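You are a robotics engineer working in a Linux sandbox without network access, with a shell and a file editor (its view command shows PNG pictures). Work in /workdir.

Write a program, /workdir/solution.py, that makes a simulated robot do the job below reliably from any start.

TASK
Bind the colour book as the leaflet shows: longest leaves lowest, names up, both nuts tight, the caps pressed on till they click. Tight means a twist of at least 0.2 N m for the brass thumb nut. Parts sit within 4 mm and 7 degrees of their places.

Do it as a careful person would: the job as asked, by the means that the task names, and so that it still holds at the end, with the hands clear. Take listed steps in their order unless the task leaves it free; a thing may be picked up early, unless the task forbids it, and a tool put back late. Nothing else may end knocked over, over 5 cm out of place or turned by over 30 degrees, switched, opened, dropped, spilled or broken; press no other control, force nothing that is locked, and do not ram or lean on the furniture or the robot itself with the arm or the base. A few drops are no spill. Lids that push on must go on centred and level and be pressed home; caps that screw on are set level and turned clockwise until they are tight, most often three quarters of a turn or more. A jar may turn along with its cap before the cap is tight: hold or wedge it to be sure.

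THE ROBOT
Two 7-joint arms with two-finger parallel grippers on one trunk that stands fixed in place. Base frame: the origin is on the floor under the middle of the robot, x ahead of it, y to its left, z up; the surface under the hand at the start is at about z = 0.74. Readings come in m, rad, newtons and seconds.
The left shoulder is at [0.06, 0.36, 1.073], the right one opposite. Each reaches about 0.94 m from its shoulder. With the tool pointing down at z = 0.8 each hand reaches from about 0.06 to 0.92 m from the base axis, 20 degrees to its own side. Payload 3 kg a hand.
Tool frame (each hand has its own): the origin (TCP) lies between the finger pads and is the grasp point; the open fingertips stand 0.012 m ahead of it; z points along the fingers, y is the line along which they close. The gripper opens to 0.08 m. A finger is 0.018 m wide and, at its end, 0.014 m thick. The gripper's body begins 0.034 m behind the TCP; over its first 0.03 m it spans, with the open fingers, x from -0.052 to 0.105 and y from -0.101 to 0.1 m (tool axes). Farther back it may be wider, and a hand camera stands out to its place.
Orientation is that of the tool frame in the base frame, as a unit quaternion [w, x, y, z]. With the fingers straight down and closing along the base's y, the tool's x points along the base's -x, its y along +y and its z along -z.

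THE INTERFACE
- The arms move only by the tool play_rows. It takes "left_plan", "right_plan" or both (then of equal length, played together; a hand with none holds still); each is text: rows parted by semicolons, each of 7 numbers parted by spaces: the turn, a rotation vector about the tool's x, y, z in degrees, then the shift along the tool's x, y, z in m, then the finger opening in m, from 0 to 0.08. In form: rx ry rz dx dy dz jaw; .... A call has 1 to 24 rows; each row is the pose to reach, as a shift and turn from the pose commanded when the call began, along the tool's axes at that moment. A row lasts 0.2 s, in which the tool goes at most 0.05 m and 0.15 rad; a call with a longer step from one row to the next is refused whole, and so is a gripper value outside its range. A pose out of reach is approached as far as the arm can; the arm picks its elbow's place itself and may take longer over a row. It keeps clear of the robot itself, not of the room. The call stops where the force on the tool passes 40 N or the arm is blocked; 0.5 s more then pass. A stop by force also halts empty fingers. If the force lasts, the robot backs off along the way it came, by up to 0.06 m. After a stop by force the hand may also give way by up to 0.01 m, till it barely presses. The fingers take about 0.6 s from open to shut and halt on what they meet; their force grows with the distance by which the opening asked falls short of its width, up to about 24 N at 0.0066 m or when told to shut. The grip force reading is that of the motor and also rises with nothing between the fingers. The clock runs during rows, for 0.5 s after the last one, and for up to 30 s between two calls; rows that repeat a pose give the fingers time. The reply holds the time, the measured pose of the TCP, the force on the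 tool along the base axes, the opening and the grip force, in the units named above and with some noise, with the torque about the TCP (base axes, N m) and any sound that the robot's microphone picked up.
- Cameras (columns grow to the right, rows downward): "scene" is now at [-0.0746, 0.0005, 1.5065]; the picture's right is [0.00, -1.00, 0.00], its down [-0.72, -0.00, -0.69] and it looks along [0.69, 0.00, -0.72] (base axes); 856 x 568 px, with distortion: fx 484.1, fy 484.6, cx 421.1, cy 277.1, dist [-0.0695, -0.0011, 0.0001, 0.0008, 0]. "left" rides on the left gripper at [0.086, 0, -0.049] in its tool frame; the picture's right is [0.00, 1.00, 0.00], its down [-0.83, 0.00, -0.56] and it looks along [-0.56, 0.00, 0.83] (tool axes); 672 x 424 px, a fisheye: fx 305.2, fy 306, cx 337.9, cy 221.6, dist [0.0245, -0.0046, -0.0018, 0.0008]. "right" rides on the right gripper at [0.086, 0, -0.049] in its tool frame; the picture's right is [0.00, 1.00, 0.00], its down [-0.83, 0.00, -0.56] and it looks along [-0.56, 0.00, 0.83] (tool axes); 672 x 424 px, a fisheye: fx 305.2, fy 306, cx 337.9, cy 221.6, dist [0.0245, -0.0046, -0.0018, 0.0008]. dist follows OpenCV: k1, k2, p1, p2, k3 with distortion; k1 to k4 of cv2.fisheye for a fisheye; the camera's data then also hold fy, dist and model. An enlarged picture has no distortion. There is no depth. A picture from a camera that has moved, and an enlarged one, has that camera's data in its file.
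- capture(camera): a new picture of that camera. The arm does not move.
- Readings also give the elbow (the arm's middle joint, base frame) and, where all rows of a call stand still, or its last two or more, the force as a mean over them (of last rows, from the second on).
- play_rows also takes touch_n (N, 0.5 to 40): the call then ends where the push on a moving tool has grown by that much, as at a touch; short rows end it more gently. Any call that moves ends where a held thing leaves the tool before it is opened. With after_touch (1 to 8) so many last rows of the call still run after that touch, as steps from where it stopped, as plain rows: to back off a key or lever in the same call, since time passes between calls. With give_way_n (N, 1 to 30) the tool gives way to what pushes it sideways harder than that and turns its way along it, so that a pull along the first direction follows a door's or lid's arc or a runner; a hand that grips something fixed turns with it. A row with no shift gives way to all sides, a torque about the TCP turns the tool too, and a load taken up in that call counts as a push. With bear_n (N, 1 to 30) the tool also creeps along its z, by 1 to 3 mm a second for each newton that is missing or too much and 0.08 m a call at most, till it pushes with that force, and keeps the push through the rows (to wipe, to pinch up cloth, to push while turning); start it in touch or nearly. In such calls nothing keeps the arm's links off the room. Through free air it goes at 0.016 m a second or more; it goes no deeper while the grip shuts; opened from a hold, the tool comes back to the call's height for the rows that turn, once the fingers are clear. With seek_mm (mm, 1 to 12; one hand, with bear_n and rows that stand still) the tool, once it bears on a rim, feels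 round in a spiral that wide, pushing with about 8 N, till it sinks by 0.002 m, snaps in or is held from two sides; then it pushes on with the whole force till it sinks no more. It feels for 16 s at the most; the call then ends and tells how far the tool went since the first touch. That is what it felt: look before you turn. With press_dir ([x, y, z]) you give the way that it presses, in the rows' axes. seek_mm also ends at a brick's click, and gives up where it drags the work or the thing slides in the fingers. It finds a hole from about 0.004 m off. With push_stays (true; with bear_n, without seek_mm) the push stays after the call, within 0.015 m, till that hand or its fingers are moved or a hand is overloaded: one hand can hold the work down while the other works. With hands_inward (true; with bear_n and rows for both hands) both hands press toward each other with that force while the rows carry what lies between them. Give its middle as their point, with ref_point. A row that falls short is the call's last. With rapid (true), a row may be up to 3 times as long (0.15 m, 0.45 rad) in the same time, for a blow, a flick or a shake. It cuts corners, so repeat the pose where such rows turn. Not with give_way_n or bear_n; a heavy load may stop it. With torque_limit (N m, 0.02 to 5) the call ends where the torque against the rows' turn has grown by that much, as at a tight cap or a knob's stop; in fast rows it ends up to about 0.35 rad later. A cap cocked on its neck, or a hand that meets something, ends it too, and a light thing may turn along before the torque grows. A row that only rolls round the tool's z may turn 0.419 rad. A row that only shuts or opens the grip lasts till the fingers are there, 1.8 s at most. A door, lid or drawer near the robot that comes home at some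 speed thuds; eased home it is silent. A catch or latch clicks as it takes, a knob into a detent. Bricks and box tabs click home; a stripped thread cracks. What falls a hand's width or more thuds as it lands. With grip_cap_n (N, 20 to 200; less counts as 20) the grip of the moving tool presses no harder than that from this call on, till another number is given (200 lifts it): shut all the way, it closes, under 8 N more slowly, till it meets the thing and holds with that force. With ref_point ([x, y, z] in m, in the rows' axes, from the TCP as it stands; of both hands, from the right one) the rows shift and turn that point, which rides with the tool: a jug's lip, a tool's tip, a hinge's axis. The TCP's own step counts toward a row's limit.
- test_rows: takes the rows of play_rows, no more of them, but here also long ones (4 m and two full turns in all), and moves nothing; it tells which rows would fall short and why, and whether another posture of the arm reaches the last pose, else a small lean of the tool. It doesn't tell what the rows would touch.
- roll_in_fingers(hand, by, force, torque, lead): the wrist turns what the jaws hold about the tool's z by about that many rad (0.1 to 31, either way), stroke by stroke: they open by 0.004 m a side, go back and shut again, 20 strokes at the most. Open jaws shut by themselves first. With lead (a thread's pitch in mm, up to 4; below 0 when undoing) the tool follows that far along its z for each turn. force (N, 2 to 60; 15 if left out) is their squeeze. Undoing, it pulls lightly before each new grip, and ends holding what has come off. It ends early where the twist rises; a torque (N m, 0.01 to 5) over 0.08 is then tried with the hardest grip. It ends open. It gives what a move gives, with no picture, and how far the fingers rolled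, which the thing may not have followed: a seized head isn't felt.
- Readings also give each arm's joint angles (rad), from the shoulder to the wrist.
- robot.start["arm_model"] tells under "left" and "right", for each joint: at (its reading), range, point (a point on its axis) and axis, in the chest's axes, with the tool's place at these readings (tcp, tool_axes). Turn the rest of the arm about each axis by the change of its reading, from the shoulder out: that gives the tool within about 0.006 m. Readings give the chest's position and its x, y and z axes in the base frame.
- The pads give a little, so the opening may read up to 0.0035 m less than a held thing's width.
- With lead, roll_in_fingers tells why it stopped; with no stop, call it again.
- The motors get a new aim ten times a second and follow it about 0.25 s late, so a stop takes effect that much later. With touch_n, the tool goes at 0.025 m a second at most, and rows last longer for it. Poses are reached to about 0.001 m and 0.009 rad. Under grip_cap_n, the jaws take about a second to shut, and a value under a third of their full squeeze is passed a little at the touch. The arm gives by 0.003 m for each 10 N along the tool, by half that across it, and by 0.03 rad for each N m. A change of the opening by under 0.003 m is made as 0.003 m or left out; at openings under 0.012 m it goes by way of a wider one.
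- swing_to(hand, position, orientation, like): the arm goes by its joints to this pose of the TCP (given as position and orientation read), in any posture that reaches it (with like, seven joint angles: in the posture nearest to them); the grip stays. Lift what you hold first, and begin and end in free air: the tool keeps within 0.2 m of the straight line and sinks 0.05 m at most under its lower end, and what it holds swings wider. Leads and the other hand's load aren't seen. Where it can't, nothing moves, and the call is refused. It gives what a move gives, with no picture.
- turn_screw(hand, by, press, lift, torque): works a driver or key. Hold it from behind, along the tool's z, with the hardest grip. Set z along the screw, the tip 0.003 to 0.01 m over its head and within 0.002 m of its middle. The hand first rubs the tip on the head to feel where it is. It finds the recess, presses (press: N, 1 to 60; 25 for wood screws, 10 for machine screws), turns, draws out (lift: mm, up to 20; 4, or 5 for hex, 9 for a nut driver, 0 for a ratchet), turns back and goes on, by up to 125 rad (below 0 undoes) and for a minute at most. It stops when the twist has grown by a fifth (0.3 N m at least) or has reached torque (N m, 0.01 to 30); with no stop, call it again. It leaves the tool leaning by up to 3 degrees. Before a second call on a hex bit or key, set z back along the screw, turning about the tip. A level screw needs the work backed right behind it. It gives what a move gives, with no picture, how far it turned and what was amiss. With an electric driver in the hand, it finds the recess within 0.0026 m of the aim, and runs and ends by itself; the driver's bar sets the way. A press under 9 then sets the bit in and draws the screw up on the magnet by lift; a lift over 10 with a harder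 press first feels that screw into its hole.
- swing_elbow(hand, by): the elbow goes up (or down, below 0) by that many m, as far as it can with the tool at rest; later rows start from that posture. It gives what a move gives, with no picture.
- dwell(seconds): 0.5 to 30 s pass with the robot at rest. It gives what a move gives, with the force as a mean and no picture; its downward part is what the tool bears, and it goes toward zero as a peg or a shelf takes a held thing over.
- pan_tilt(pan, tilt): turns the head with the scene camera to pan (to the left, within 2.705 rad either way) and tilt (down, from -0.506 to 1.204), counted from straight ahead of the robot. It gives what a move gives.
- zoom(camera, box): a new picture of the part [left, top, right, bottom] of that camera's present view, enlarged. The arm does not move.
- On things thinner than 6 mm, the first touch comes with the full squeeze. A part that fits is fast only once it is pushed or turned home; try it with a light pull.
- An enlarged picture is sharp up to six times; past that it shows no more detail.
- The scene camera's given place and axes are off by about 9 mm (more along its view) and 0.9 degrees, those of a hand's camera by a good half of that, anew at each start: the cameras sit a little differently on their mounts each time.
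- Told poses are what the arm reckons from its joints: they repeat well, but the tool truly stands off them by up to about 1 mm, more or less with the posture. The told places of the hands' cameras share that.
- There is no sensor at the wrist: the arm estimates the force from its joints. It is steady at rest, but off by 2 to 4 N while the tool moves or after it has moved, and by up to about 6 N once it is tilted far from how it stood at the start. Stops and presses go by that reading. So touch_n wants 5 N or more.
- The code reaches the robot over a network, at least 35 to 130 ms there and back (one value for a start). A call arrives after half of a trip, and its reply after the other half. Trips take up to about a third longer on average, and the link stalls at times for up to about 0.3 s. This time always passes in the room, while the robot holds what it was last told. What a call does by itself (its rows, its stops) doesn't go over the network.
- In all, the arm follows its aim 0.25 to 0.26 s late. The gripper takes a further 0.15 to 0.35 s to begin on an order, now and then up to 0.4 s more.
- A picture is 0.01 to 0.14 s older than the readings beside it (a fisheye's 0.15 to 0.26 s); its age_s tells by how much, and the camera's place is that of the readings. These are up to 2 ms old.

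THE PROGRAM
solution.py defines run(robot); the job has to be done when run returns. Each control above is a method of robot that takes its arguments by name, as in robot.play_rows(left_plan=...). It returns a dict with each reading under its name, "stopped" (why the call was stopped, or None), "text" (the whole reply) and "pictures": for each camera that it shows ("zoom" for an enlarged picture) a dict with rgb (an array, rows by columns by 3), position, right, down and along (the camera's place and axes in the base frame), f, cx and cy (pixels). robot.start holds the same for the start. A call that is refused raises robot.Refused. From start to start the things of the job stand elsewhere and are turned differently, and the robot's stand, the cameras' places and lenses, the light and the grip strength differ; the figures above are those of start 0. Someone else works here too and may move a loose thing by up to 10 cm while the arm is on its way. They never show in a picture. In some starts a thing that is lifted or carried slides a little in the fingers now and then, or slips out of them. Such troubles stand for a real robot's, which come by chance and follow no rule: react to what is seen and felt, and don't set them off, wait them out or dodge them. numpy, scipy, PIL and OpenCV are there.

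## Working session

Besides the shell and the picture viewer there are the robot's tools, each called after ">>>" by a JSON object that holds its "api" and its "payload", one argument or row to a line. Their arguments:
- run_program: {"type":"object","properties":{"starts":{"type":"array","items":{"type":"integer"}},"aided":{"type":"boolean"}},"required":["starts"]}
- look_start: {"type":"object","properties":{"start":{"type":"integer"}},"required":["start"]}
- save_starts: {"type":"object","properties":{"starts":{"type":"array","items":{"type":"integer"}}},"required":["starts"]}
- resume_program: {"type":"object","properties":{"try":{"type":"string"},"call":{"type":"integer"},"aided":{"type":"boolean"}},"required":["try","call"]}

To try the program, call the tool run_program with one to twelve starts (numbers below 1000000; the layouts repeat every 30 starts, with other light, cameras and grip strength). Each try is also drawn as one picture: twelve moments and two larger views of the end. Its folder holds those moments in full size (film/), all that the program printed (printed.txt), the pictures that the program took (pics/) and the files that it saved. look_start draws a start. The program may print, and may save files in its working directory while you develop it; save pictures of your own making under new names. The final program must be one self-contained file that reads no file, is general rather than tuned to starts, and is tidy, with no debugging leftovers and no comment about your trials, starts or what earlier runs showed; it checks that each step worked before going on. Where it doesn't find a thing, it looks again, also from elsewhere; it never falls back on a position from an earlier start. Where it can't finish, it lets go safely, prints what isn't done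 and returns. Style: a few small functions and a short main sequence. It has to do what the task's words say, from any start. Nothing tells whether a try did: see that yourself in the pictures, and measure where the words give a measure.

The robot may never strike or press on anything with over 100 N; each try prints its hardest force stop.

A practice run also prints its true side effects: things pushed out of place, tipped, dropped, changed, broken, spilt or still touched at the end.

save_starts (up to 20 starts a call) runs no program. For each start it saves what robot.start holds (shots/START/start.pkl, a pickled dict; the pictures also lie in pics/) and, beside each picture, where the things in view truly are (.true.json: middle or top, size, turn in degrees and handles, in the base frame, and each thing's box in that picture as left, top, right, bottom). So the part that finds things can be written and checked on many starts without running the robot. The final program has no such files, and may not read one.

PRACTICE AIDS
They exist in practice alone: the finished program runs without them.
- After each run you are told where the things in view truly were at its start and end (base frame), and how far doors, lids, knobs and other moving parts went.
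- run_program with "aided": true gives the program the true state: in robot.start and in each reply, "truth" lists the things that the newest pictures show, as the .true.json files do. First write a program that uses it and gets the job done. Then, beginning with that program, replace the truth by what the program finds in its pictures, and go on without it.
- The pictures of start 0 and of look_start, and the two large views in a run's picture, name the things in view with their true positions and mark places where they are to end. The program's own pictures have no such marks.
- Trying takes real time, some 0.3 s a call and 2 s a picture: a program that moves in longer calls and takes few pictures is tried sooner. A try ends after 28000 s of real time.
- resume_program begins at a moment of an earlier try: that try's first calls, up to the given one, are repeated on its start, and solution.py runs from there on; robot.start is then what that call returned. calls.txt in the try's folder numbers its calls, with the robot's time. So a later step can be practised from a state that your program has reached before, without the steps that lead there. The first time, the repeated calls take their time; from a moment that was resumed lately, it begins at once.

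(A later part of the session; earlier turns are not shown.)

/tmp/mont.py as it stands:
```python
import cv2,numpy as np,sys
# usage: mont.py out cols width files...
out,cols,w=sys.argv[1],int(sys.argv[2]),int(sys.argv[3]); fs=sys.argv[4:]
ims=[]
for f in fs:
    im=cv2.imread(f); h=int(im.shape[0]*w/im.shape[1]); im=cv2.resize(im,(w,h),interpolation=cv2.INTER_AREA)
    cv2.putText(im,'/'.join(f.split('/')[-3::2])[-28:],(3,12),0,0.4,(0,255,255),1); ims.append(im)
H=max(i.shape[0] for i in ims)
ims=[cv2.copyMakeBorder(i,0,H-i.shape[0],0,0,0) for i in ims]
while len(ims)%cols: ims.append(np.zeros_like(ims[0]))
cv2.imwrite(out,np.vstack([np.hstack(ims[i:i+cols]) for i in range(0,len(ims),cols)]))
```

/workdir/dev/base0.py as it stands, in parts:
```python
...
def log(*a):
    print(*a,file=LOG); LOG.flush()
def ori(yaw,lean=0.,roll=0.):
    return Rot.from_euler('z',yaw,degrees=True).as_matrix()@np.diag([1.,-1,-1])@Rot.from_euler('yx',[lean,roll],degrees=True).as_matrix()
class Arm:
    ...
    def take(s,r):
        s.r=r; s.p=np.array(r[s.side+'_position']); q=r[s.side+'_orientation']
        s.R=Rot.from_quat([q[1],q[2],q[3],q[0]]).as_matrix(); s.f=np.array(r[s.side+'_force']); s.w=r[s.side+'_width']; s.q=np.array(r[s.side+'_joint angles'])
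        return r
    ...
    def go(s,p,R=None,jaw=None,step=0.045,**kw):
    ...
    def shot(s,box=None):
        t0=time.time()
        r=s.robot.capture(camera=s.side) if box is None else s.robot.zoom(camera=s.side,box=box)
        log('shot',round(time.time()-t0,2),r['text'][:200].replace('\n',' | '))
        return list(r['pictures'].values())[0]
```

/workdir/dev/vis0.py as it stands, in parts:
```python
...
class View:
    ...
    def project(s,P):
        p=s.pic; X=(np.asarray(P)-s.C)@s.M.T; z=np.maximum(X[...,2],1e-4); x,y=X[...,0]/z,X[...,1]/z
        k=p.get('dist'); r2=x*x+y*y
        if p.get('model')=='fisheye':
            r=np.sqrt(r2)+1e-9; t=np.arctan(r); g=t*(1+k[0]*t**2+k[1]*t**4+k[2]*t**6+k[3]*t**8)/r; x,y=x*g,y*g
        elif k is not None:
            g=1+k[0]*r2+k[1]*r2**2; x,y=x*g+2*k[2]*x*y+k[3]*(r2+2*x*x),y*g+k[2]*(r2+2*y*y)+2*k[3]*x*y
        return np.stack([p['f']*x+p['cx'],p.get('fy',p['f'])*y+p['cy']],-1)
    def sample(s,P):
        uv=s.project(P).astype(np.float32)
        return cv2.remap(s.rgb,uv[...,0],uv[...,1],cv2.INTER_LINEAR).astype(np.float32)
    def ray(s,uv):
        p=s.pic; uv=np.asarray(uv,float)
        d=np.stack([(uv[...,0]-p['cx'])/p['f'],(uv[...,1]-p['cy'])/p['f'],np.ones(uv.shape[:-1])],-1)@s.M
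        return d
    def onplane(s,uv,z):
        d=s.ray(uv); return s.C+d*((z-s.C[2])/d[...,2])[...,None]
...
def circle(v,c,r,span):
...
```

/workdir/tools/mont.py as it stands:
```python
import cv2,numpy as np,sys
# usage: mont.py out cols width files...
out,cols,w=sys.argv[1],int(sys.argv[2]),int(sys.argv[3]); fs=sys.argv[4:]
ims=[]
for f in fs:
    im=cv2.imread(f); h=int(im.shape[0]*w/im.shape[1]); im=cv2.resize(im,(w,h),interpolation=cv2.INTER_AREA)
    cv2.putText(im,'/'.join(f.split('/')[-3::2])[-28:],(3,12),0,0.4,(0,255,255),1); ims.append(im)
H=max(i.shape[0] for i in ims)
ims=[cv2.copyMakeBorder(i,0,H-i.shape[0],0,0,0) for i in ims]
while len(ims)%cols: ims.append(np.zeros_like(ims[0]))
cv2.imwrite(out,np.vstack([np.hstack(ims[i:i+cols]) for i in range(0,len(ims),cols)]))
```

View /tmp/a.png

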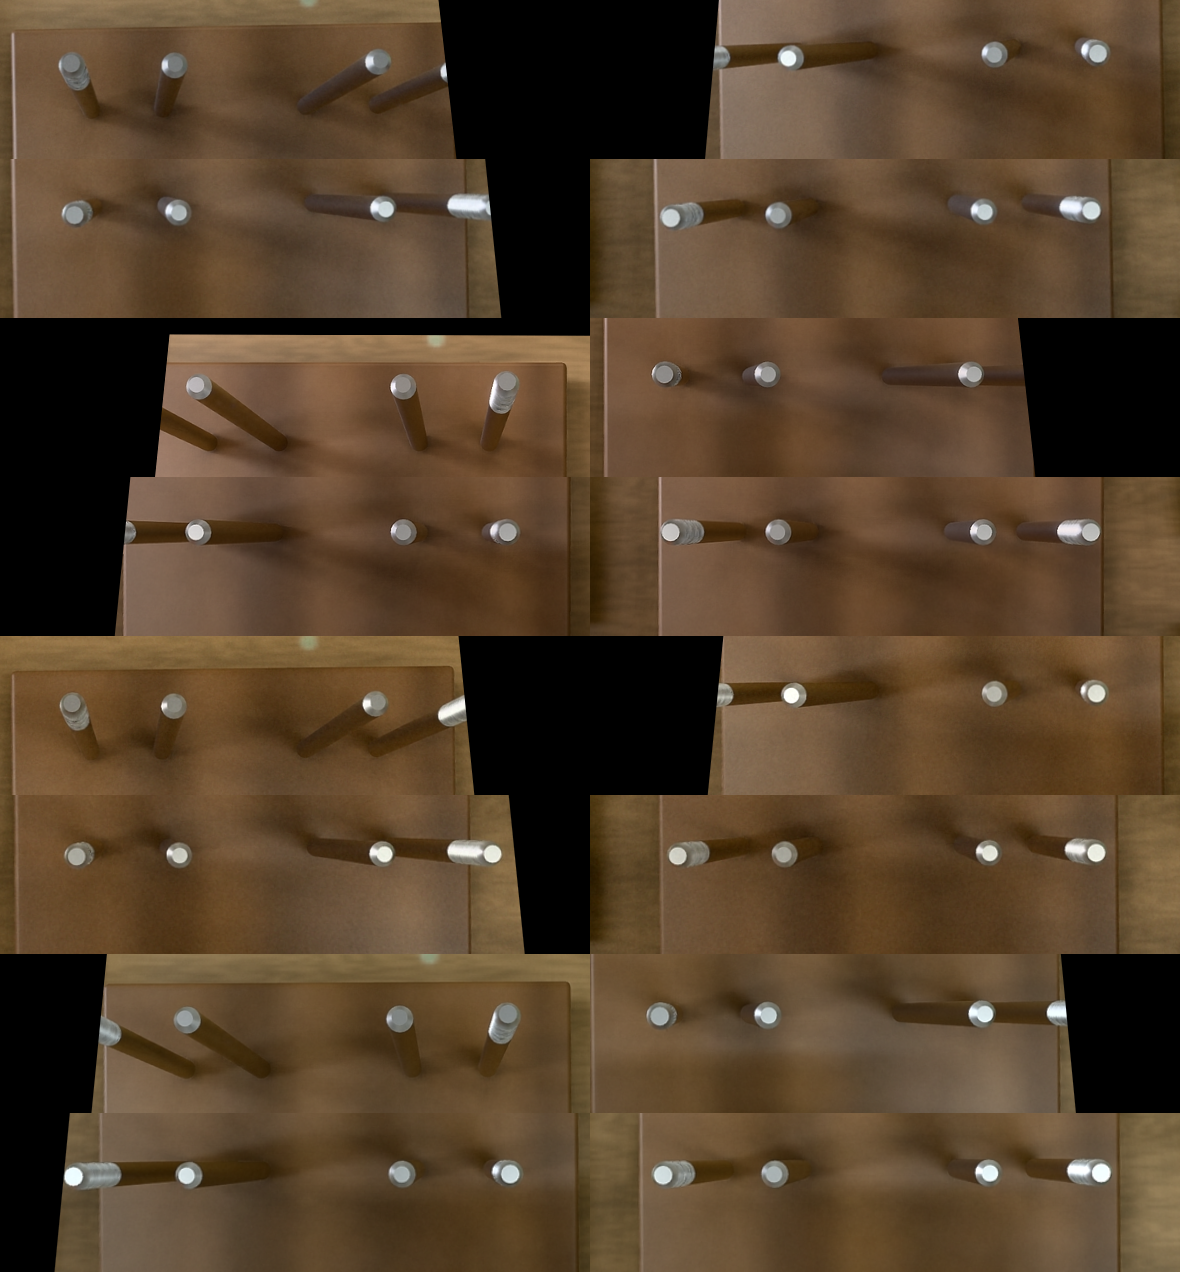

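```bash
cd /workdir; cat > dev/t3.py <<'EOF'
import sys; sys.path.insert(0,'dev')
from vis0 import *
np.set_printoptions(precision=4,suppress=True,linewidth=180)
for run,bx,by in [('runs/006_start0',0.783,0.02),('runs/005_start2',0.833,0.07)]:
  data,truth=pickle.load(open(run+'/data.pkl','rb'))
  for side in ('left','right'):
    fix=np.load(run+'/fix_'+side+'.npy')
    V=[View(d[2],fix) for d in data if d[0]=='post' and d[1]==side]
    for y in (0.046,0.0225,-0.0225,-0.046):
        best=None
        a=np.linspace(0,2*np.pi,36,endpoint=False); n=np.stack([np.cos(a),np.sin(a),0*a],1)
        Bs=[ndi.gaussian_filter(np.log(v.rgb[...,2]+10.),0.8) for v in V]
        def score(c,r):
            t=0
            for v,B in zip(V,Bs):
                uv=v.project(c)
                if not(20<uv[0]<B.shape[1]-20 and 20<uv[1]<B.shape[0]-20): continue
                d=(c-v.C)[:2]; m=(n[:,:2]@d>-0.004)|(abs(y)<0.03)
                f=lambda P: ndi.map_coordinates(B,v.project(P)[:,::-1].T,order=1)
                t+=np.mean(f(c+n[m]*(r-0.00025))-f(c+n[m]*(r+0.00025)))
            return t
        from scipy.optimize import minimize
        G=[(score(np.array([bx+i,by+y+j,0.822+k]),0.003),i,j,k) for i in np.arange(-3,4)*1e-3 for j in np.arange(-2,3)*1e-3 for k in np.arange(-3,4)*2e-3]
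        _,i,j,k=max(G)
        s=minimize(lambda x:-score(np.array([bx,by+y,0.822])+x[:3]*1e-3,x[3]*1e-3),[i*1e3,j*1e3,k*1e3,3],method='Powell')
        print(run[-6:],side,np.array([bx,y,0.822])+s.x[:3]*1e-3,round(s.x[3],2),round(-s.fun,2))
EOF
python3 dev/t3.py
cat > dev/e3.py <<'EOF'
def box(A,P,half):
    v=A.shot(); X=np.array([v['right'],v['down'],v['along']])@(np.array(P)-v['position']); r=np.hypot(X[0],X[1]); t=np.arctan2(r,X[2])
    u,w=v['cx']+v['f']*t*X[0]/r,v['cy']+v['f']*t*X[1]/r
    return [int(u-half),int(w-half),int(u+half),int(w+half)]
def run(robot):
    L,R=Arm(robot,'left'),Arm(robot,'right'); data=[]
    R.go([0.5,-0.4,1.0],ori(-180+10))
    def S(A,P,half):
        A.take(robot.dwell(seconds=0.5)); data.append((A.side,A.shot(box(A,P,half)),A.p,A.R))
    # camera on the robot side, low: side views
    R.go([0.70,-0.385,0.86],ori(-180,0)); R.go([0.70,-0.385,0.775],ori(-180,-12)); S(R,[0.747,-0.371,0.756],50)
    R.go([0.60,-0.385,0.83],ori(-180,0)); R.go([0.575,-0.385,0.78],ori(-180,-12)); S(R,[0.635,-0.365,0.75],50)
    R.go([0.5,-0.4,1.0],ori(-180))
    L.go([0.72,0.05,0.88],ori(180,0)); L.go([0.735,0.053,0.825],ori(180,-12)); S(L,[0.783,0.055,0.80],75)
    L.go([0.60,0.05,0.95],ori(180,0))
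    L.go([0.45,0.06,1.1],ori(90,0),jaw=0.03)
    r=robot.capture(camera='scene')['pictures']['scene']
    X=np.array([r['right'],r['down'],r['along']])@(L.p+[0,0.02,0.04]-r['position']); u,w=r['cx']+r['f']*X[0]/X[2],r['cy']+r['f']*X[1]/X[2]
    data.append(('scene',robot.zoom(camera='scene',box=[int(u-90),int(w-80),int(u+90),int(w+70)])['pictures']['zoom'],L.p,L.R))
    L.go([0.45,0.06,1.1],ori(180,0),jaw=0.03)
    data.append(('scene',robot.zoom(camera='scene',box=[int(u-90),int(w-80),int(u+90),int(w+70)])['pictures']['zoom'],L.p,L.R))
    data.append(('left',L.shot([236,250,436,420]),L.p,L.R))
    pickle.dump(data,open('data.pkl','wb'))
EOF
cat dev/base0.py dev/e3.py > solution.py
```

```text
start0 left [0.7824 0.0487 0.8176] 2.0 1.44
start0 left [0.7826 0.0251 0.8126] 3.03 2.36
start0 left [ 0.7833 -0.0232  0.8131] 3.05 1.79
start0 left [ 0.7839 -0.0464  0.8172] 2.8 1.46
start0 right [0.7837 0.0494 0.8155] 2.56 1.35
start0 right [0.7832 0.025  0.8142] 3.02 3.8
start0 right [ 0.7832 -0.0231  0.8141] 3.02 4.51
start0 right [ 0.7832 -0.0472  0.8155] 3.12 2.47
start2 left [0.8325 0.0463 0.8201] 2.48 1.29
start2 left [0.8322 0.0234 0.8149] 2.97 2.06
start2 left [ 0.8326 -0.0224  0.8131] 2.58 1.88
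start2 left [ 0.833  -0.0462  0.8164] 2.64 1.62
start2 right [0.8321 0.0469 0.828 ] 1.95 1.34
start2 right [0.832  0.0248 0.8186] 3.03 2.78
start2 right [ 0.8321 -0.023   0.8188] 3.0 3.05
start2 right [ 0.832  -0.0465  0.8235] 2.55 2.42
```

>>> {"api": "run_program", "payload": {
  "starts": [0]
}}

```text
start 0: the program ran to its end; ended at 30 s after 24 calls; force stops 0; side effects: none; picture: runs/007_start0/film.png
truly, at the start (base frame, m): clay shade leaf middle [0.796, 0.372, 0.759], turned -90.0 degrees; sage shade leaf middle [0.653, 0.372, 0.759], turned -90.0 degrees; pine shade leaf middle [0.781, 0.298, 0.759], turned -90.0 degrees; mist shade leaf middle [0.638, 0.298, 0.759], turned -90.0 degrees; peach shade leaf middle [0.819, 0.224, 0.759], turned -90.0 degrees; brick shade leaf middle [0.676, 0.224, 0.759], turned -90.0 degrees; moss shade leaf middle [0.804, 0.15, 0.759], turned -90.0 degrees; amber shade leaf middle [0.661, 0.15, 0.759], turned -90.0 degrees; willow shade leaf middle [0.818, -0.11, 0.759], turned -90.0 degrees; ivy shade leaf middle [0.675, -0.11, 0.759], turned -90.0 degrees; rust shade leaf middle [0.781, -0.184, 0.759], turned -90.0 degrees; shell shade leaf middle [0.638, -0.184, 0.759], turned -90.0 degrees; fern shade leaf middle [0.796, -0.258, 0.759], turned -90.0 degrees; apricot shade leaf middle [0.653, -0.258, 0.759], turned -90.0 degrees; clamp bar middle [0.588, 0.02, 0.76], turned -90.0 degrees; brass thumb nut middle [0.747, -0.371, 0.756], turned 157.0 degrees
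truly, at the end (base frame, m): clay shade leaf middle [0.796, 0.372, 0.759], turned -90.0 degrees; sage shade leaf middle [0.653, 0.372, 0.759], turned -90.0 degrees; pine shade leaf middle [0.781, 0.298, 0.759], turned -90.0 degrees; mist shade leaf middle [0.638, 0.298, 0.759], turned -90.0 degrees; peach shade leaf middle [0.819, 0.224, 0.759], turned -90.0 degrees; brick shade leaf middle [0.676, 0.224, 0.759], turned -90.0 degrees; moss shade leaf middle [0.804, 0.15, 0.759], turned -90.0 degrees; amber shade leaf middle [0.661, 0.15, 0.759], turned -90.0 degrees; willow shade leaf middle [0.818, -0.11, 0.759], turned -90.0 degrees; ivy shade leaf middle [0.675, -0.11, 0.759], turned -90.0 degrees; rust shade leaf middle [0.781, -0.184, 0.759], turned -90.0 degrees; shell shade leaf middle [0.638, -0.184, 0.759], turned -90.0 degrees; fern shade leaf middle [0.796, -0.258, 0.759], turned -90.0 degrees; apricot shade leaf middle [0.653, -0.258, 0.759], turned -90.0 degrees; clamp bar middle [0.588, 0.02, 0.76], turned -90.0 degrees; brass thumb nut middle [0.747, -0.371, 0.756], turned 157.0 degrees
```

```bash
cd /workdir; d=$(ls -d runs/* | tail -1); python3 tools/mont.py /tmp/a.png 3 560 $d/pics/*zoom.png
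```

```text
(no output)
```

View /tmp/a.png

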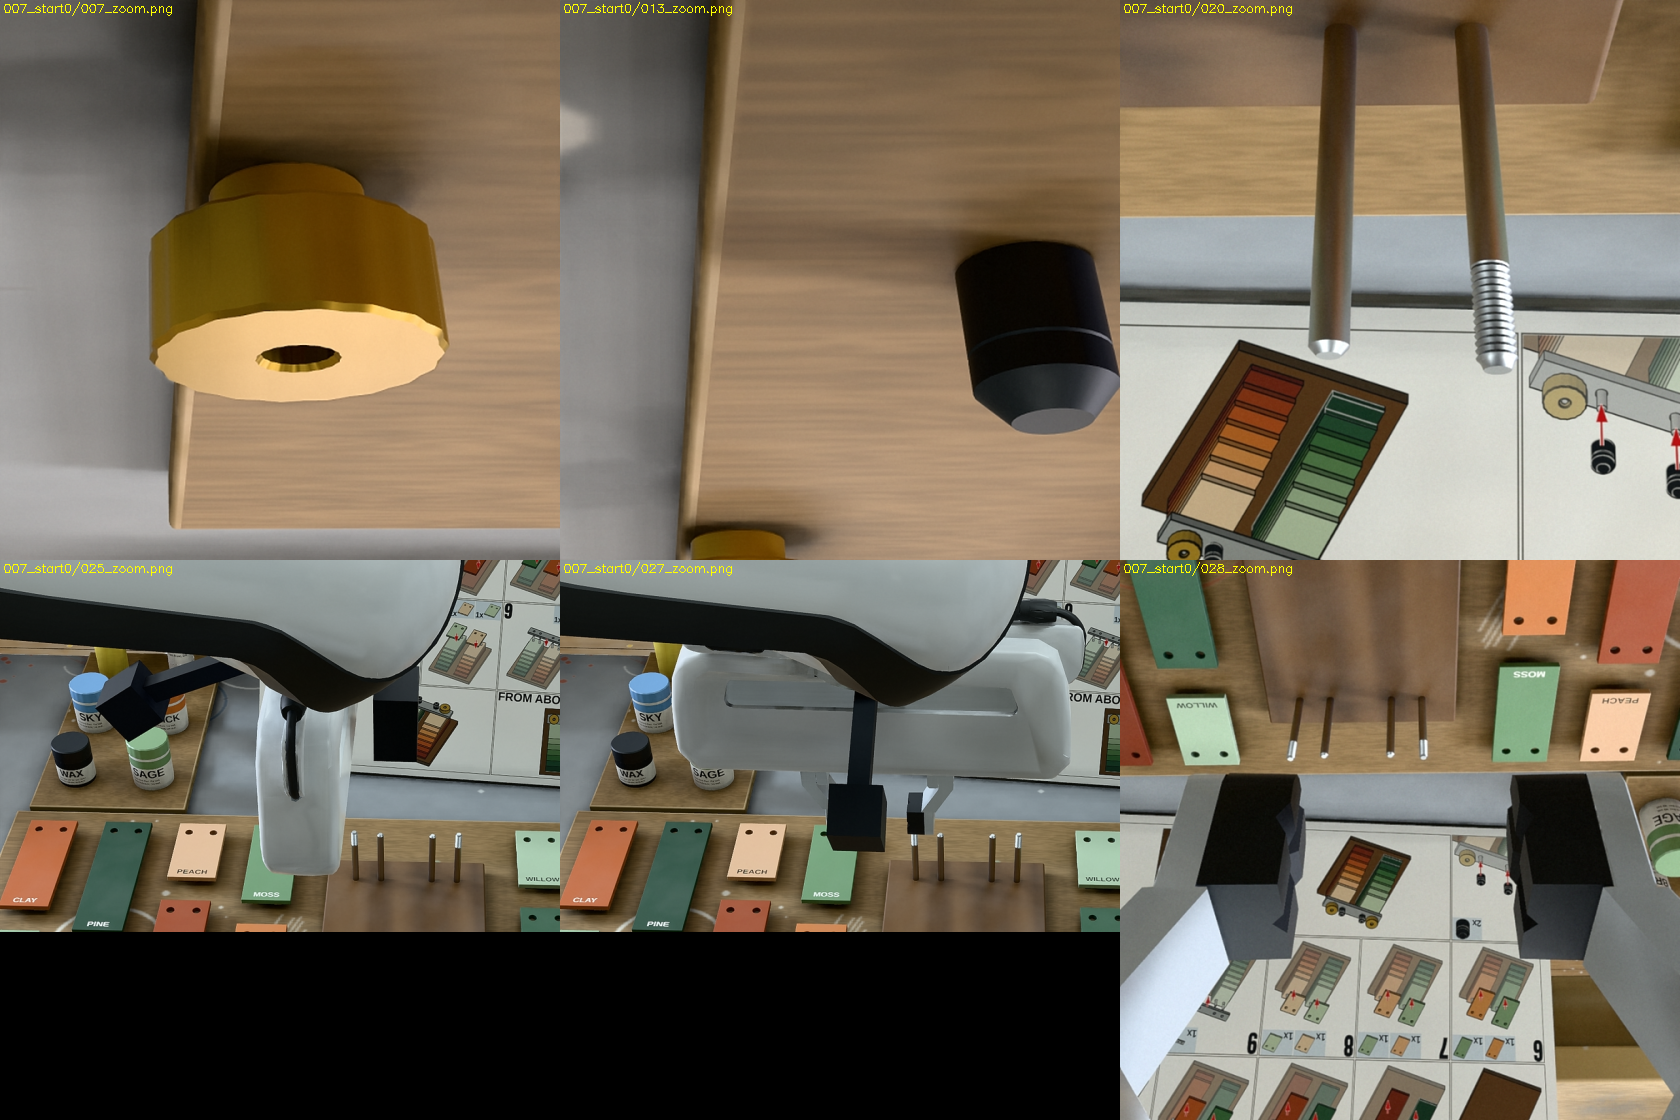

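```bash
cd /workdir; cat > dev/t4.py <<'EOF'
import sys; sys.path.insert(0,'dev')
from vis0 import *
data=pickle.load(open('runs/007_start0/data.pkl','rb'))
fix={s:np.load('runs/006_start0/fix_%s.npy'%s) for s in ('left','right')}
def circ(v,im,c,r,col=(255,0,0)):
    a=np.linspace(0,2*np.pi,40); P=np.array(c)+r*np.stack([np.cos(a),np.sin(a),0*a],1)
    for p in v.project(P): cv2.circle(im,(int(round(p[0])),int(round(p[1]))),1,col,-1)
k=672/560
def fit(v,pts,zs,x0,names):
    # pts: list of (circle index,u,v)
    def res(x):
        out=[]
        for ci,u,w in pts:
            z,r=zs(x,ci); p=v.onplane(np.array([u*k,w*k]),z); out.append((np.hypot(*(p[:2]-x[:2]))-r)*1e3)
        return out
    s=least_squares(res,x0,x_scale=1e-3); print(dict(zip(names,np.round(s.x,4))),np.round(s.fun,2))
    return s.x
v=View(data[0][1],fix['right'])
x=fit(v,[(0,157,358),(0,445,348),(0,300,401),(0,300,310),(0,200,389),(0,400,384),(1,300,191),(1,200,203),(1,400,202),(1,153,238),(2,210,198),(2,364,190),(2,290,162),(2,240,170),(2,340,169),(3,256,360),(3,341,357),(3,300,372),(3,300,345)],
  lambda x,c:[(x[2],x[3]),(x[4],x[3]+0.0003),(0.749,x[5]),(x[2],x[6])][c],[0.747,-0.371,0.764,0.0135,0.754,0.007,0.003],['x','y','ztop','R','zhead','rc','rh'])
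v=View(data[1][1],fix['right'])
x=fit(v,[(0,452,423),(0,536,418),(0,490,434),(0,490,408),(1,414,398),(1,490,364),(1,545,372),(1,430,378),(2,396,273),(2,470,241),(2,530,253),(2,420,251)],
  lambda x,c:[(x[2],x[3]),(x[4],x[5]),(0.749,x[5])][c],[0.63,-0.35,0.764,0.004,0.760,0.007],['x','y','ztop','rt','zsh','R'])
v=View(data[2][1],fix['left'])
for n,(u,w) in dict(innerbase=(221,33),innertop=(209,352),innersh=(210,345),outerbase=(352,31),thread0=(371,266),outertop=(377,368),outersh=(376,358)).items():
    d=v.ray(np.array([u*k,w*k])); print(n,np.round(v.C+d*(0.7830-v.C[0])/d[0],4))
s=pickle.load(open('runs/007_start0/data.pkl','rb'))[3]
v=View(s[1]); p,R=s[2],s[3]
a=np.arange(-0.08,0.13,0.0003); b=np.arange(-0.12,0.02,0.0003)
P=p+R[:,0]*a[None,:,None]+R[:,2]*b[:,None,None]
im1=v.sample(P).astype(np.uint8)
for t in np.arange(-0.08,0.13,0.02): cv2.putText(im1,'%d'%round(t*1e3),(int((t+0.08)/0.0003),460),0,0.4,(255,0,0)); cv2.line(im1,(int((t+0.08)/0.0003),0),(int((t+0.08)/0.0003),470),(255,0,0),1)
for t in np.arange(-0.12,0.02,0.02): cv2.putText(im1,'%d'%round(t*1e3),(0,int((t+0.12)/0.0003)),0,0.4,(255,0,0)); cv2.line(im1,(0,int((t+0.12)/0.0003)),(700,int((t+0.12)/0.0003)),(255,0,0),1)
s=data[5]; im2=((s[1]['rgb']/255.)**0.5*255).astype(np.uint8); im2=im2[230:230+im1.shape[0]]
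im2=cv2.copyMakeBorder(im2,0,im1.shape[0]-im2.shape[0],0,0,0)
cv2.imwrite('/tmp/a.png',np.hstack([im1,im2])[:,:,::-1])
EOF
python3 dev/t4.py
```

```text
{'x': np.float64(0.7478), 'y': np.float64(-0.3697), 'ztop': np.float64(0.7637), 'R': np.float64(0.0129), 'zhead': np.float64(0.7538), 'rc': np.float64(0.0075), 'rh': np.float64(0.0038)} [-0.04  0.05  0.25  0.03 -0.38 -0.14 -0.49  0.32  0.36  0.04  0.01  0.01
  0.01  0.03 -0.05  0.08 -0.15  0.1  -0.03]
{'x': np.float64(-67.1483), 'y': np.float64(-33.8563), 'ztop': np.float64(0.8072), 'rt': np.float64(75.4664), 'zsh': np.float64(0.761), 'R': np.float64(75.6147)} [ 0.   -0.   -0.    0.    3.18 -3.11  1.68 -1.93  1.98 -2.61  3.32 -2.51]
innerbase [0.783  0.0449 0.7585]
innertop [0.783  0.0454 0.8131]
innersh [0.783  0.0455 0.8122]
outerbase [0.783  0.0693 0.7578]
thread0 [0.783  0.0697 0.8007]
outertop [0.783  0.0695 0.815 ]
outersh [0.783  0.0695 0.8137]
```

View /tmp/a.png

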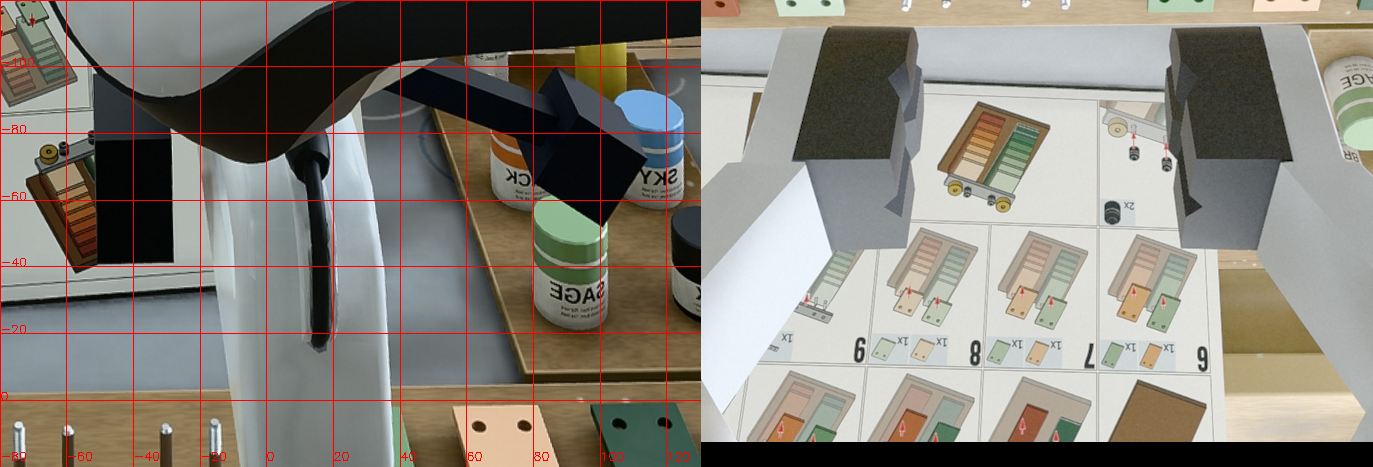

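```bash
cd /workdir
sed -i 's/\[0.63,-0.35,0.764,0.004,0.760,0.007\]/[*v.onplane(np.array([494*k,421*k]),0.764)[:2],0.764,0.004,0.760,0.007]/' dev/t4.py; python3 dev/t4.py | sed -n 3,4p
mkdir -p src; cat > src/a_core.py <<'EOF'
"""Bind the colour book: stack the leaves on their posts, lay the bar, tighten the nuts, cap the posts.

Lengths are in metres and angles in degrees. A frame is a 4 x 4 matrix in the robot's base frame.
A hand's attitude is a yaw (where its camera side points) and a lean (camera side up when positive).
"""
import itertools
from dataclasses import dataclass

import cv2
import numpy as np
from scipy import ndimage
from scipy.optimize import least_squares
from scipy.spatial.transform import Rotation
import pickle, time  #DBG
LOG = open('log.txt', 'a')  #DBG
np.set_printoptions(precision=4, suppress=True, linewidth=200)  #DBG
def log(*a): print(*a, file=LOG); LOG.flush()  #DBG

# Heights of the work place.
TABLE = 0.740
MAT = TABLE + 0.009
LEAF_REST = MAT + 0.013
BAR_REST = MAT + 0.015
BOARD = MAT + 0.010
PLAIN_TIP = BOARD + 0.0545
THREAD_TIP = BOARD + 0.0565

# Sizes of the parts.
LENGTHS = (0.156, 0.141, 0.126, 0.111, 0.096, 0.081, 0.066)
LEAF_WIDTH, LEAF_THICK, LEAF_HEAD = 0.046, 0.005, 0.014
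BAR_LENGTH, BAR_WIDTH, BAR_THICK = 0.132, 0.024, 0.007
PITCH, HOLE_RADIUS, POST_RADIUS = 0.024, 0.0038, 0.003
BAR_SEAT = BOARD + len(LENGTHS) * LEAF_THICK + BAR_THICK

UP = np.array([0.0, 0.0, 1.0])


class Trouble(Exception):
    """A step did not work out."""


# ---------------------------------------------------------------- geometry

def frame(position, yaw=0.0, pitch=0.0):
    T = np.eye(4)
    T[:3, :3] = Rotation.from_euler("ZY", [yaw, pitch], degrees=True).as_matrix()
    T[:3, 3] = position
    return T


def nudged(T, step):
    """The frame turned about its origin by step[:3] (rad) and shifted by step[3:], in its own axes."""
    D = np.eye(4)
    D[:3, :3] = Rotation.from_rotvec(step[:3]).as_matrix()
    D[:3, 3] = step[3:6]
    return T @ D


def carry(T, points):
    return np.asarray(points, float) @ T[:3, :3].T + T[:3, 3]


def heading(vector):
    return float(np.degrees(np.arctan2(vector[1], vector[0])))


def tilt_of(axis):
    return float(np.degrees(np.arccos(np.clip(axis[2], -1, 1))))


def wrap(angle, centre=0.0):
    return (angle - centre + 180) % 360 - 180 + centre


def spokes(count):
    a = np.linspace(0, 2 * np.pi, count, endpoint=False)
    return np.stack([np.cos(a), np.sin(a), np.zeros(count)], 1)


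@dataclass
class Pose:
    """Where a hand is to be; the line along which its fingers close stays level."""
    position: np.ndarray
    yaw: float
    lean: float

    @property
    def matrix(self):
        return frame(self.position, self.yaw, -self.lean) @ np.diag([1.0, -1.0, -1.0, 1.0])

    def shifted(self, step):
        return Pose(self.position + step, self.yaw, self.lean)

    def at_height(self, z):
        return self.shifted((z - self.position[2]) * UP)

    def towards(self, other, share):
        return Pose(self.position + share * (other.position - self.position),
                    self.yaw + share * (other.yaw - self.yaw), self.lean + share * (other.lean - self.lean))


def pose_putting(point, place, yaw, lean):
    """The pose that brings a point of the tool frame to a place."""
    return Pose(place - carry(Pose(np.zeros(3), yaw, lean).matrix, point), yaw, lean)


# ---------------------------------------------------------------- pictures

def camera_frame(picture):
    T = np.eye(4)
    T[:3, :3] = Rotation.from_matrix(np.array([picture[k] for k in ("right", "down", "along")]).T).as_matrix()
    T[:3, 3] = picture["position"]
    return T


class View:
    """A picture and the camera that took it; `fix` corrects the camera's seat on its mount."""

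    def __init__(self, picture, fix=np.zeros(6)):
        self.picture = picture
        self.told = camera_frame(picture)
        self.T = nudged(self.told, fix)
        self.light = None

    def project(self, points, camera=None):
        T, lens = self.T if camera is None else camera, self.picture
        X = (np.asarray(points) - T[:3, 3]) @ T[:3, :3]
        xy = X[..., :2] / np.maximum(X[..., 2:], 1e-4)
        if lens.get("model") == "fisheye":
            r = np.linalg.norm(xy, axis=-1, keepdims=True) + 1e-9
            angle = np.arctan(r)
            xy = xy / r * angle * np.polyval([*lens["dist"][::-1], 1], angle ** 2)
        return xy * [lens["f"], lens.get("fy", lens["f"])] + [lens["cx"], lens["cy"]]

    def sees(self, points, margin=3):
        uv, size = self.project(points), np.array(self.picture["rgb"].shape[1::-1])
        return np.all((uv > margin) & (uv < size - 1 - margin), axis=-1)

    def colours(self, points):
        """Logarithmic colours at a sheet of points, so that differences are ratios of light."""
        if self.light is None:
            self.light = np.log(self.picture["rgb"].astype(np.float32) + 12)
        uv = np.clip(self.project(points), -9, 9999).astype(np.float32)
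        return cv2.remap(self.light, uv[..., 0], uv[..., 1], cv2.INTER_LINEAR, borderMode=cv2.BORDER_REPLICATE)

    def from_above(self, z, reach, step):
        """The level plane at height z round the camera: its points and their colours."""
        ticks = np.arange(-reach, reach, step)
        x, y = np.meshgrid(self.T[0, 3] + ticks, self.T[1, 3] + ticks, indexing="ij")
        points = np.stack([x, y, np.full_like(x, z)], -1)
        return points, self.colours(points)

    def pixel_size(self, point):
        return np.linalg.norm(point - self.T[:3, 3]) / self.picture["f"]
EOF
cat > src/b_plates.py <<'EOF'


# ---------------------------------------------------------------- finding flat parts and posts

def ring(centre, radius, count=32):
    """Edge points of a hole or post, with directions leading off the plain surface round it."""
    return np.hstack([centre + radius * spokes(count), -spokes(count)])


def straight(start, end, outward):
    count = int(np.linalg.norm(np.subtract(end, start)) / 0.002)
    return np.hstack([np.linspace(start, end, count + 4)[2:-2], np.tile(outward, (count, 1))])


@dataclass
class Plate:
    """A leaf or the bar. Its frame lies in its top face amid its holes; a leaf reaches out along -x."""
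    length: float
    T: np.ndarray
    colour: np.ndarray = None

    @property
    def is_bar(self):
        return self.length == BAR_LENGTH

    @property
    def holes(self):
        places = (-2, -1, 1, 2) if self.is_bar else (-0.5, 0.5)
        return np.array([[0, PITCH * k, 0] for k in places])

    @property
    def corners(self):
        front, back, side = ((BAR_WIDTH / 2, -BAR_WIDTH / 2, BAR_LENGTH / 2) if self.is_bar
                             else (LEAF_HEAD, LEAF_HEAD - self.length, LEAF_WIDTH / 2))
        return np.array([[front, -side, 0], [front, side, 0], [back, side, 0], [back, -side, 0]])

    @property
    def sides(self):
        c = self.corners
        return [straight(c[k], c[(k + 1) % 4], spokes(4)[k]) for k in range(4)]

    @property
    def edges(self):
        return np.vstack(self.sides + [ring(hole, HOLE_RADIUS) for hole in self.holes])


def first_edges(view, points, directions, span):
    """Walk across each expected edge: how far off the first clear change of colour lies, and if there is one."""
    pixel = view.pixel_size(points.mean(0))
    steps = np.arange(-span - 3 * pixel, span + 3 * pixel, pixel / 2)
    lines = points[:, None] + directions[:, None] * steps[None, :, None]
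    along = np.cross(directions, points - view.T[:3, 3])
    along *= pixel / np.linalg.norm(along, axis=1)[:, None]
    colours = np.mean([view.colours(lines + k * along[:, None]) for k in (-2, -1, 0, 1, 2)], axis=0)
    slope = 2 * np.linalg.norm(ndimage.gaussian_filter1d(colours, 2.0, axis=1, order=1), axis=2)
    inner = slope[:, 1:-1]
    peaks = (inner >= slope[:, :-2]) & (inner > slope[:, 2:]) & (np.abs(steps[1:-1]) < span)
    peaks &= inner > np.maximum(0.3 * (inner * peaks).max(1, keepdims=True), 0.03)
    row, k = np.arange(len(points)), peaks.argmax(1) + 1
    before, top, after = slope[row, k - 1], slope[row, k], slope[row, k + 1]
    offsets = steps[k] + pixel / 4 * (before - after) / np.minimum(before - 2 * top + after, -1e-6)
    return offsets, peaks.any(1) & view.sees(points, 6)


def fit_edges(view, edges, T, freedom, spans=(0.003, 0.0015, 0.0008)):
    """Move a frame till its edges lie on the picture's; `freedom` is the doubt in each turn (rad) and shift.

    Returns the frame and, for each edge point, whether the picture has an edge there."""
    start, x, freedom = T, np.zeros(6), np.asarray(freedom)
    pixel = view.pixel_size(T[:3, 3])
    for span in spans:
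        points, directions = carry(T, edges[:, :3]), edges[:, 3:] @ T[:3, :3].T
        offsets, found = first_edges(view, points, directions, max(span, 2.5 * pixel))
        seen = view.project(points + directions * offsets[:, None])
        run = view.project(points + 1e-4 * np.cross(T[:3, 2], directions)) - view.project(points)
        across = run[:, ::-1] * [1, -1] / (np.linalg.norm(run, axis=1)[:, None] + 1e-9)

        def misses(x):
            return ((view.project(carry(nudged(start, x * freedom), edges[:, :3])) - seen) * across).sum(1)

        x = least_squares(lambda x: np.r_[misses(x)[found], x], x, loss="cauchy",
                          f_scale=max(0.7, span / pixel / 8), max_nfev=30).x
        T = nudged(start, x * freedom)
    return T, found & (np.abs(misses(x)) < max(1.5, 0.0003 / pixel))


def spots(view, z, reach, inner, outer):
    """Round spots in a level plane: its points, and each one's colour less that of twelve points round it."""
    points, colours = view.from_above(z, reach, 0.001)
    middle, smooth = cv2.GaussianBlur(colours, (0, 0), inner * 1000 / 2), cv2.GaussianBlur(colours, (0, 0), 0.6)
    offsets = np.round(spokes(12)[:, :2] * outer * 1000).astype(int)
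    return points, np.array([middle - np.roll(smooth, k, (0, 1)) for k in offsets])


def summits(points, strength, least):
    tops = (strength == ndimage.maximum_filter(strength, 9)) & (strength > least)
    return points[tops][np.argsort(-strength[tops])]


def find_holes(view, z, reach=0.3):
    points, contrast = spots(view, z, reach, 0.003, 0.006)
    strength = np.linalg.norm(contrast.mean(0), axis=2) - 2 * np.linalg.norm(contrast.std(0), axis=2)
    return summits(points, strength * view.sees(points), 0.12)[:120]


def outline_score(view, plate):
    """How well a plate's outline parts one even colour from the surroundings, judged by its worst side."""
    T, scores = plate.T, []
    middle = [[0, 0, 0], [-0.008, 0, 0], [0.008, 0, 0], [0, -0.003, 0], [0, 0.003, 0]]
    plate.colour = np.median(view.colours(carry(T, middle)[None])[0], axis=0)
    for side in plate.sides:
        band = carry(T, side[:, None, :3] + side[:, None, 3:] * np.array([-0.002, 0.002, 0.004])[:, None])
        unlike = view.colours(band) - plate.colour
        unlike = np.linalg.norm(unlike - 0.6 * unlike.mean(2, keepdims=True), axis=2)
        gain = np.minimum(unlike[:, 1:].mean(1), 0.3) - unlike[:, 0]
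        scores.append(np.mean(gain * view.sees(band[:, 1])))
    return min(scores)


def find_plates(view, z=LEAF_REST):
    """The leaves and the bar that lie in plain sight at about height z."""
    holes, found = find_holes(view, z), []
    for a, b in itertools.combinations(holes, 2):
        if abs(np.linalg.norm(a - b) - PITCH) > 0.003:
            continue
        pair = Plate(LENGTHS[0], frame((a + b) / 2, heading(b - a) + 90))
        T, _ = fit_edges(view, np.vstack([ring(hole, HOLE_RADIUS) for hole in pair.holes]), pair.T,
                         [1e-6, 1e-6, 0.1, 0.002, 0.002, 1e-6], (0.002, 0.001))
        options = []
        for turn in (0, 180):
            options += [Plate(length, T @ frame([0, 0, 0], turn)) for length in LENGTHS]
            options.append(Plate(BAR_LENGTH, T @ frame([0, 0, 0], turn) @ frame([0, 1.5 * PITCH, 0])))
        scores = [outline_score(view, option) for option in options]
        best = options[int(np.argmax(scores))]
        if max(scores) > 0.03 and all(np.linalg.norm(best.T[:3, 3] - p.T[:3, 3]) > 0.006 for p in found):
            best.score = max(scores); best.second = sorted(scores)[-2]  #DBG
            found.append(best)
    return found


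POSTS = np.array([[0, PITCH * k, tip - BOARD] for k, tip in
                  ((2, THREAD_TIP), (1, PLAIN_TIP), (-1, PLAIN_TIP), (-2, THREAD_TIP))])


def find_board(view):
    """The board's frame, in its top face amid the posts with x away from the robot, from the posts' bright tips."""
    points, contrast = spots(view, PLAIN_TIP, 0.25, 0.003, 0.007)
    bright = np.sort(contrast[..., 2], axis=0)[3] * view.sees(points)
    bright = ndimage.maximum_filter(bright, 3)
    best = (0.2, None)
    for yaw in range(-40, 41, 2):
        offsets = np.round(carry(frame([0, 0, 0], yaw), POSTS)[:, :2] * 1000).astype(int)
        each = np.array([np.roll(bright, -k, (0, 1)) for k in offsets])
        score = (2 * each.min(0) + each.mean(0)) / 3
        if score.max() > best[0]:
            best = (score.max(), frame([*points.reshape(-1, 3)[score.argmax(), :2], BOARD], yaw))
    log('board', best[0])  #DBG
    return best[1]


def fit_board(view, board):
    """The board's frame from a close picture of its posts, or None if they are not there."""
    edges = np.vstack([ring(post - 0.0012 * UP, POST_RADIUS) for post in POSTS])
    sight = carry(np.linalg.inv(board), view.T[:3, 3]) - edges[:, :3]
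    on_thread = np.abs(edges[:, 1]) > 1.5 * PITCH
    edges = edges[~on_thread | ((edges[:, 3:] * sight).sum(1) > -0.002)]
    edges = edges[view.sees(carry(board, edges[:, :3]), 12)]
    if len(edges) < 40:
        return None
    board, good = fit_edges(view, edges, board, [1e-6, 1e-6, 0.03, 0.003, 0.003, 0.001], (0.004, 0.002, 0.001, 0.0006))
    log('fit_board', board[:3, 3], round(heading(board[:, 0]), 2), len(edges), good.mean().round(2))  #DBG
    return board if good.mean() > 0.6 else None
EOF
cat > dev/load.py <<'EOF'
import glob,os,json,sys
_src=''.join(open(f).read() for f in sorted(glob.glob('/workdir/src/*.py')))
_src=_src.replace("LOG = open('log.txt', 'a')","LOG = sys.stdout")
exec(compile(_src,'sol','exec'))
def pic(path):
    d=json.load(open(path.replace('.png','.json'))); d['rgb']=cv2.imread(path)[:,:,::-1].copy(); return d
EOF
cat > dev/t5.py <<'EOF'
exec(open('dev/load.py').read())
for f in ['runs/004_start0/pics/008_left.png','runs/004_start0/pics/021_right.png']+['shots/%d/pics/000_%s.png'%(s,h) for s in (2,3,7,11) for h in ('left','right')]:
    t=time.time(); v=View(pic(f)); P=find_plates(v); b=find_board(v)
    print(f,round(time.time()-t,1),None if b is None else (b[:3,3],heading(b[:,0])))
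    print('   ',' '.join('%d(%.2f,%.2f|%.2f/%.2f)'%(p.length*1e3+.5,*p.T[:2,3],p.score,p.second) for p in P))
EOF
python3 dev/t5.py
```

```text
{'x': np.float64(0.6393), 'y': np.float64(-0.3446), 'ztop': np.float64(0.7639), 'rt': np.float64(0.0041), 'zsh': np.float64(0.761), 'R': np.float64(0.0071)} [-0.18  0.06  0.05  0.08  0.15  0.21 -0.38 -0.   -0.08 -0.03  0.15 -0.01]
innerbase [0.783  0.0449 0.7585]
board 0.2
runs/004_start0/pics/008_left.png 1.0 None
    81(0.84,0.22|0.13/0.05) 126(0.73,0.22|0.14/0.13) 111(0.84,0.37|0.08/0.04) 141(0.84,0.30|0.13/0.01) 96(0.70,0.15|0.20/0.15) 132(0.59,0.02|0.13/-0.03) 96(0.84,0.15|0.10/0.07)
board 0.2
runs/004_start0/pics/021_right.png 0.6 None
    96(0.69,-0.26|0.22/0.03) 81(0.86,-0.10|0.26/0.00) 141(0.74,-0.10|0.06/0.02) 126(0.86,-0.25|0.12/0.00)
board 0.2
shots/2/pics/000_left.png 0.7 None
    132(0.64,0.07|0.10/-0.10) 96(0.75,0.20|0.18/0.00) 81(0.73,0.42|0.03/0.00) 66(0.70,0.34|0.21/-0.01)
board 0.2
shots/2/pics/000_right.png 0.4 None
    132(0.64,0.07|0.15/-0.13) 96(0.74,-0.21|0.20/0.06) 66(0.71,-0.14|0.17/-0.13)
board 0.42799294
shots/3/pics/000_left.png 0.9 (array([ 0.7762, -0.0781,  0.759 ]), -2.0)
    132(0.58,-0.08|0.11/-0.29) 66(0.65,0.20|0.25/0.00) 96(0.68,0.27|0.23/0.00) 111(0.69,0.05|0.20/0.19) 141(0.73,0.12|0.15/0.11) 111(0.84,0.05|0.16/0.06) 81(0.84,0.12|0.18/0.02) 126(0.84,0.27|0.20/0.14)
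board 0.2
shots/3/pics/000_right.png 0.5 None
    81(0.68,-0.36|0.12/0.02)
board 0.2
shots/7/pics/000_left.png 0.5 None
    132(0.59,-0.02|0.07/-0.13) 66(0.66,0.25|0.21/0.00) 81(0.68,0.32|0.09/0.00) 96(0.70,0.11|0.17/0.01)
board 0.2
shots/7/pics/000_right.png 0.4 None
    132(0.59,-0.04|0.22/-0.10) 66(0.66,-0.25|0.27/-0.00) 96(0.68,-0.32|0.20/0.13)
board 0.4212184
shots/11/pics/000_left.png 0.7 (array([0.7849, 0.0258, 0.759 ]), 0.0)
    66(0.66,0.30|0.04/-0.09) 111(0.71,0.15|0.21/0.14) 132(0.59,0.02|0.09/-0.10) 96(0.69,0.37|0.20/0.00) 141(0.74,0.22|0.18/0.16) 111(0.85,0.15|0.16/0.06) 81(0.85,0.22|0.22/0.01) 126(0.85,0.37|0.18/0.13)
board 0.2
shots/11/pics/000_right.png 0.5 None
    132(0.58,0.02|0.06/-0.15) 66(0.65,-0.19|0.23/-0.15) 96(0.68,-0.26|0.23/0.05)
```

>>> {"api": "save_starts", "payload": {
  "starts": [12,13,14,15,16,17,18,19]
}}

```text
shots/12: start.pkl, pics/000_scene.true.json, pics/000_right.true.json, pics/000_left.true.json
shots/13: start.pkl, pics/000_scene.true.json, pics/000_right.true.json, pics/000_left.true.json
shots/14: start.pkl, pics/000_scene.true.json, pics/000_right.true.json, pics/000_left.true.json
shots/15: start.pkl, pics/000_scene.true.json, pics/000_right.true.json, pics/000_left.true.json
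shots/16: start.pkl, pics/000_scene.true.json, pics/000_right.true.json, pics/000_left.true.json
shots/17: start.pkl, pics/000_scene.true.json, pics/000_right.true.json, pics/000_left.true.json
shots/18: start.pkl, pics/000_scene.true.json, pics/000_right.true.json, pics/000_left.true.json
shots/19: start.pkl, pics/000_scene.true.json, pics/000_right.true.json, pics/000_left.true.json
```

```bash
cd /workdir; python3 - <<'EOF'
import json,pickle
for s in range(12,20):
    t=json.load(open(f'shots/{s}/pics/000_scene.true.json'))['things']; d=pickle.load(open(f'shots/{s}/start.pkl','rb'))
    print(s,d['left_position'],d['right_position'],[(x['name'].split()[0],x['centre'],x['yaw'],x['tilt']) for x in t if x['name'][:4] in('clam','bras')],len(t))
EOF
```

```text
12 [0.6631, 0.2016, 1.0208] [0.5098, -0.2148, 1.0185] [('clamp', [0.588, 0.02, 0.76], -90.0, 0), ('brass', [0.537, -0.274, 0.752], -95.0, 90)] 16
13 [0.6047, 0.2066, 1.0162] [0.5833, -0.2363, 1.0094] [('clamp', [0.588, 0.02, 0.76], -90.0, 0), ('brass', [0.898, -0.21, 0.751], -106.0, 48)] 16
14 [0.5687, 0.1914, 1.0569] [0.61, -0.2409, 1.0291] [('clamp', [0.588, 0.02, 0.76], -90.0, 0), ('brass', [0.907, -0.27, 0.747], -155.0, 0)] 16
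15 [0.5389, 0.1096, 1.0591] [0.4634, -0.2931, 1.071] [('clamp', [0.588, -0.03, 0.76], -90.0, 0), ('brass', [0.911, -0.333, 0.747], -46.0, 0)] 16
16 [0.627, 0.2995, 1.0448] [0.571, -0.2562, 1.0299] [('clamp', [0.588, 0.02, 0.76], -90.0, 0), ('brass', [0.734, -0.419, 0.747], 98.0, 0)] 16
17 [0.5278, 0.1954, 1.0272] [0.594, -0.2963, 1.0956] [('clamp', [0.588, 0.02, 0.76], -90.0, 0), ('brass', [0.783, -0.417, 0.747], -172.0, 0)] 16
18 [0.4929, 0.2054, 1.0587] [0.5578, -0.2042, 0.9923] [('clamp', [0.588, 0.12, 0.76], -90.0, 0), ('brass', [0.541, -0.267, 0.75], -107.0, 43)] 16
19 [0.623, 0.2091, 1.0907] [0.5219, -0.2622, 1.0421] [('clamp', [0.588, 0.02, 0.76], -90.0, 0), ('brass', [0.786, -0.345, 0.756], -77.0, 0)] 16
```

```bash
cd /workdir; cat > dev/t6.py <<'EOF'
exec(open('dev/load.py').read())
ims=[]
for f in ['runs/004_start0/pics/008_left.png','runs/004_start0/pics/021_right.png']:
    v=View(pic(f)); pts,c=v.from_above(LEAF_REST,0.2,0.0006); im=np.clip(np.exp(c)-12,0,255).astype(np.uint8).copy()
    px=lambda p:(int((p[1]-pts[0,0,1])/0.0006+.5),int((p[0]-pts[0,0,0])/0.0006+.5))
    for h in find_holes(v,LEAF_REST): cv2.circle(im,px(h),9,(0,255,255),1)
    for p in find_plates(v): cv2.polylines(im,[np.array([px(q) for q in carry(p.T,p.corners)])],True,(255,0,255),1)
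    ims.append(im[::-1,::-1][100:])
cv2.imwrite('/tmp/a.png',np.hstack(ims)[:,:,::-1])
EOF
python3 dev/t6.py
```

```text
(no output)
```

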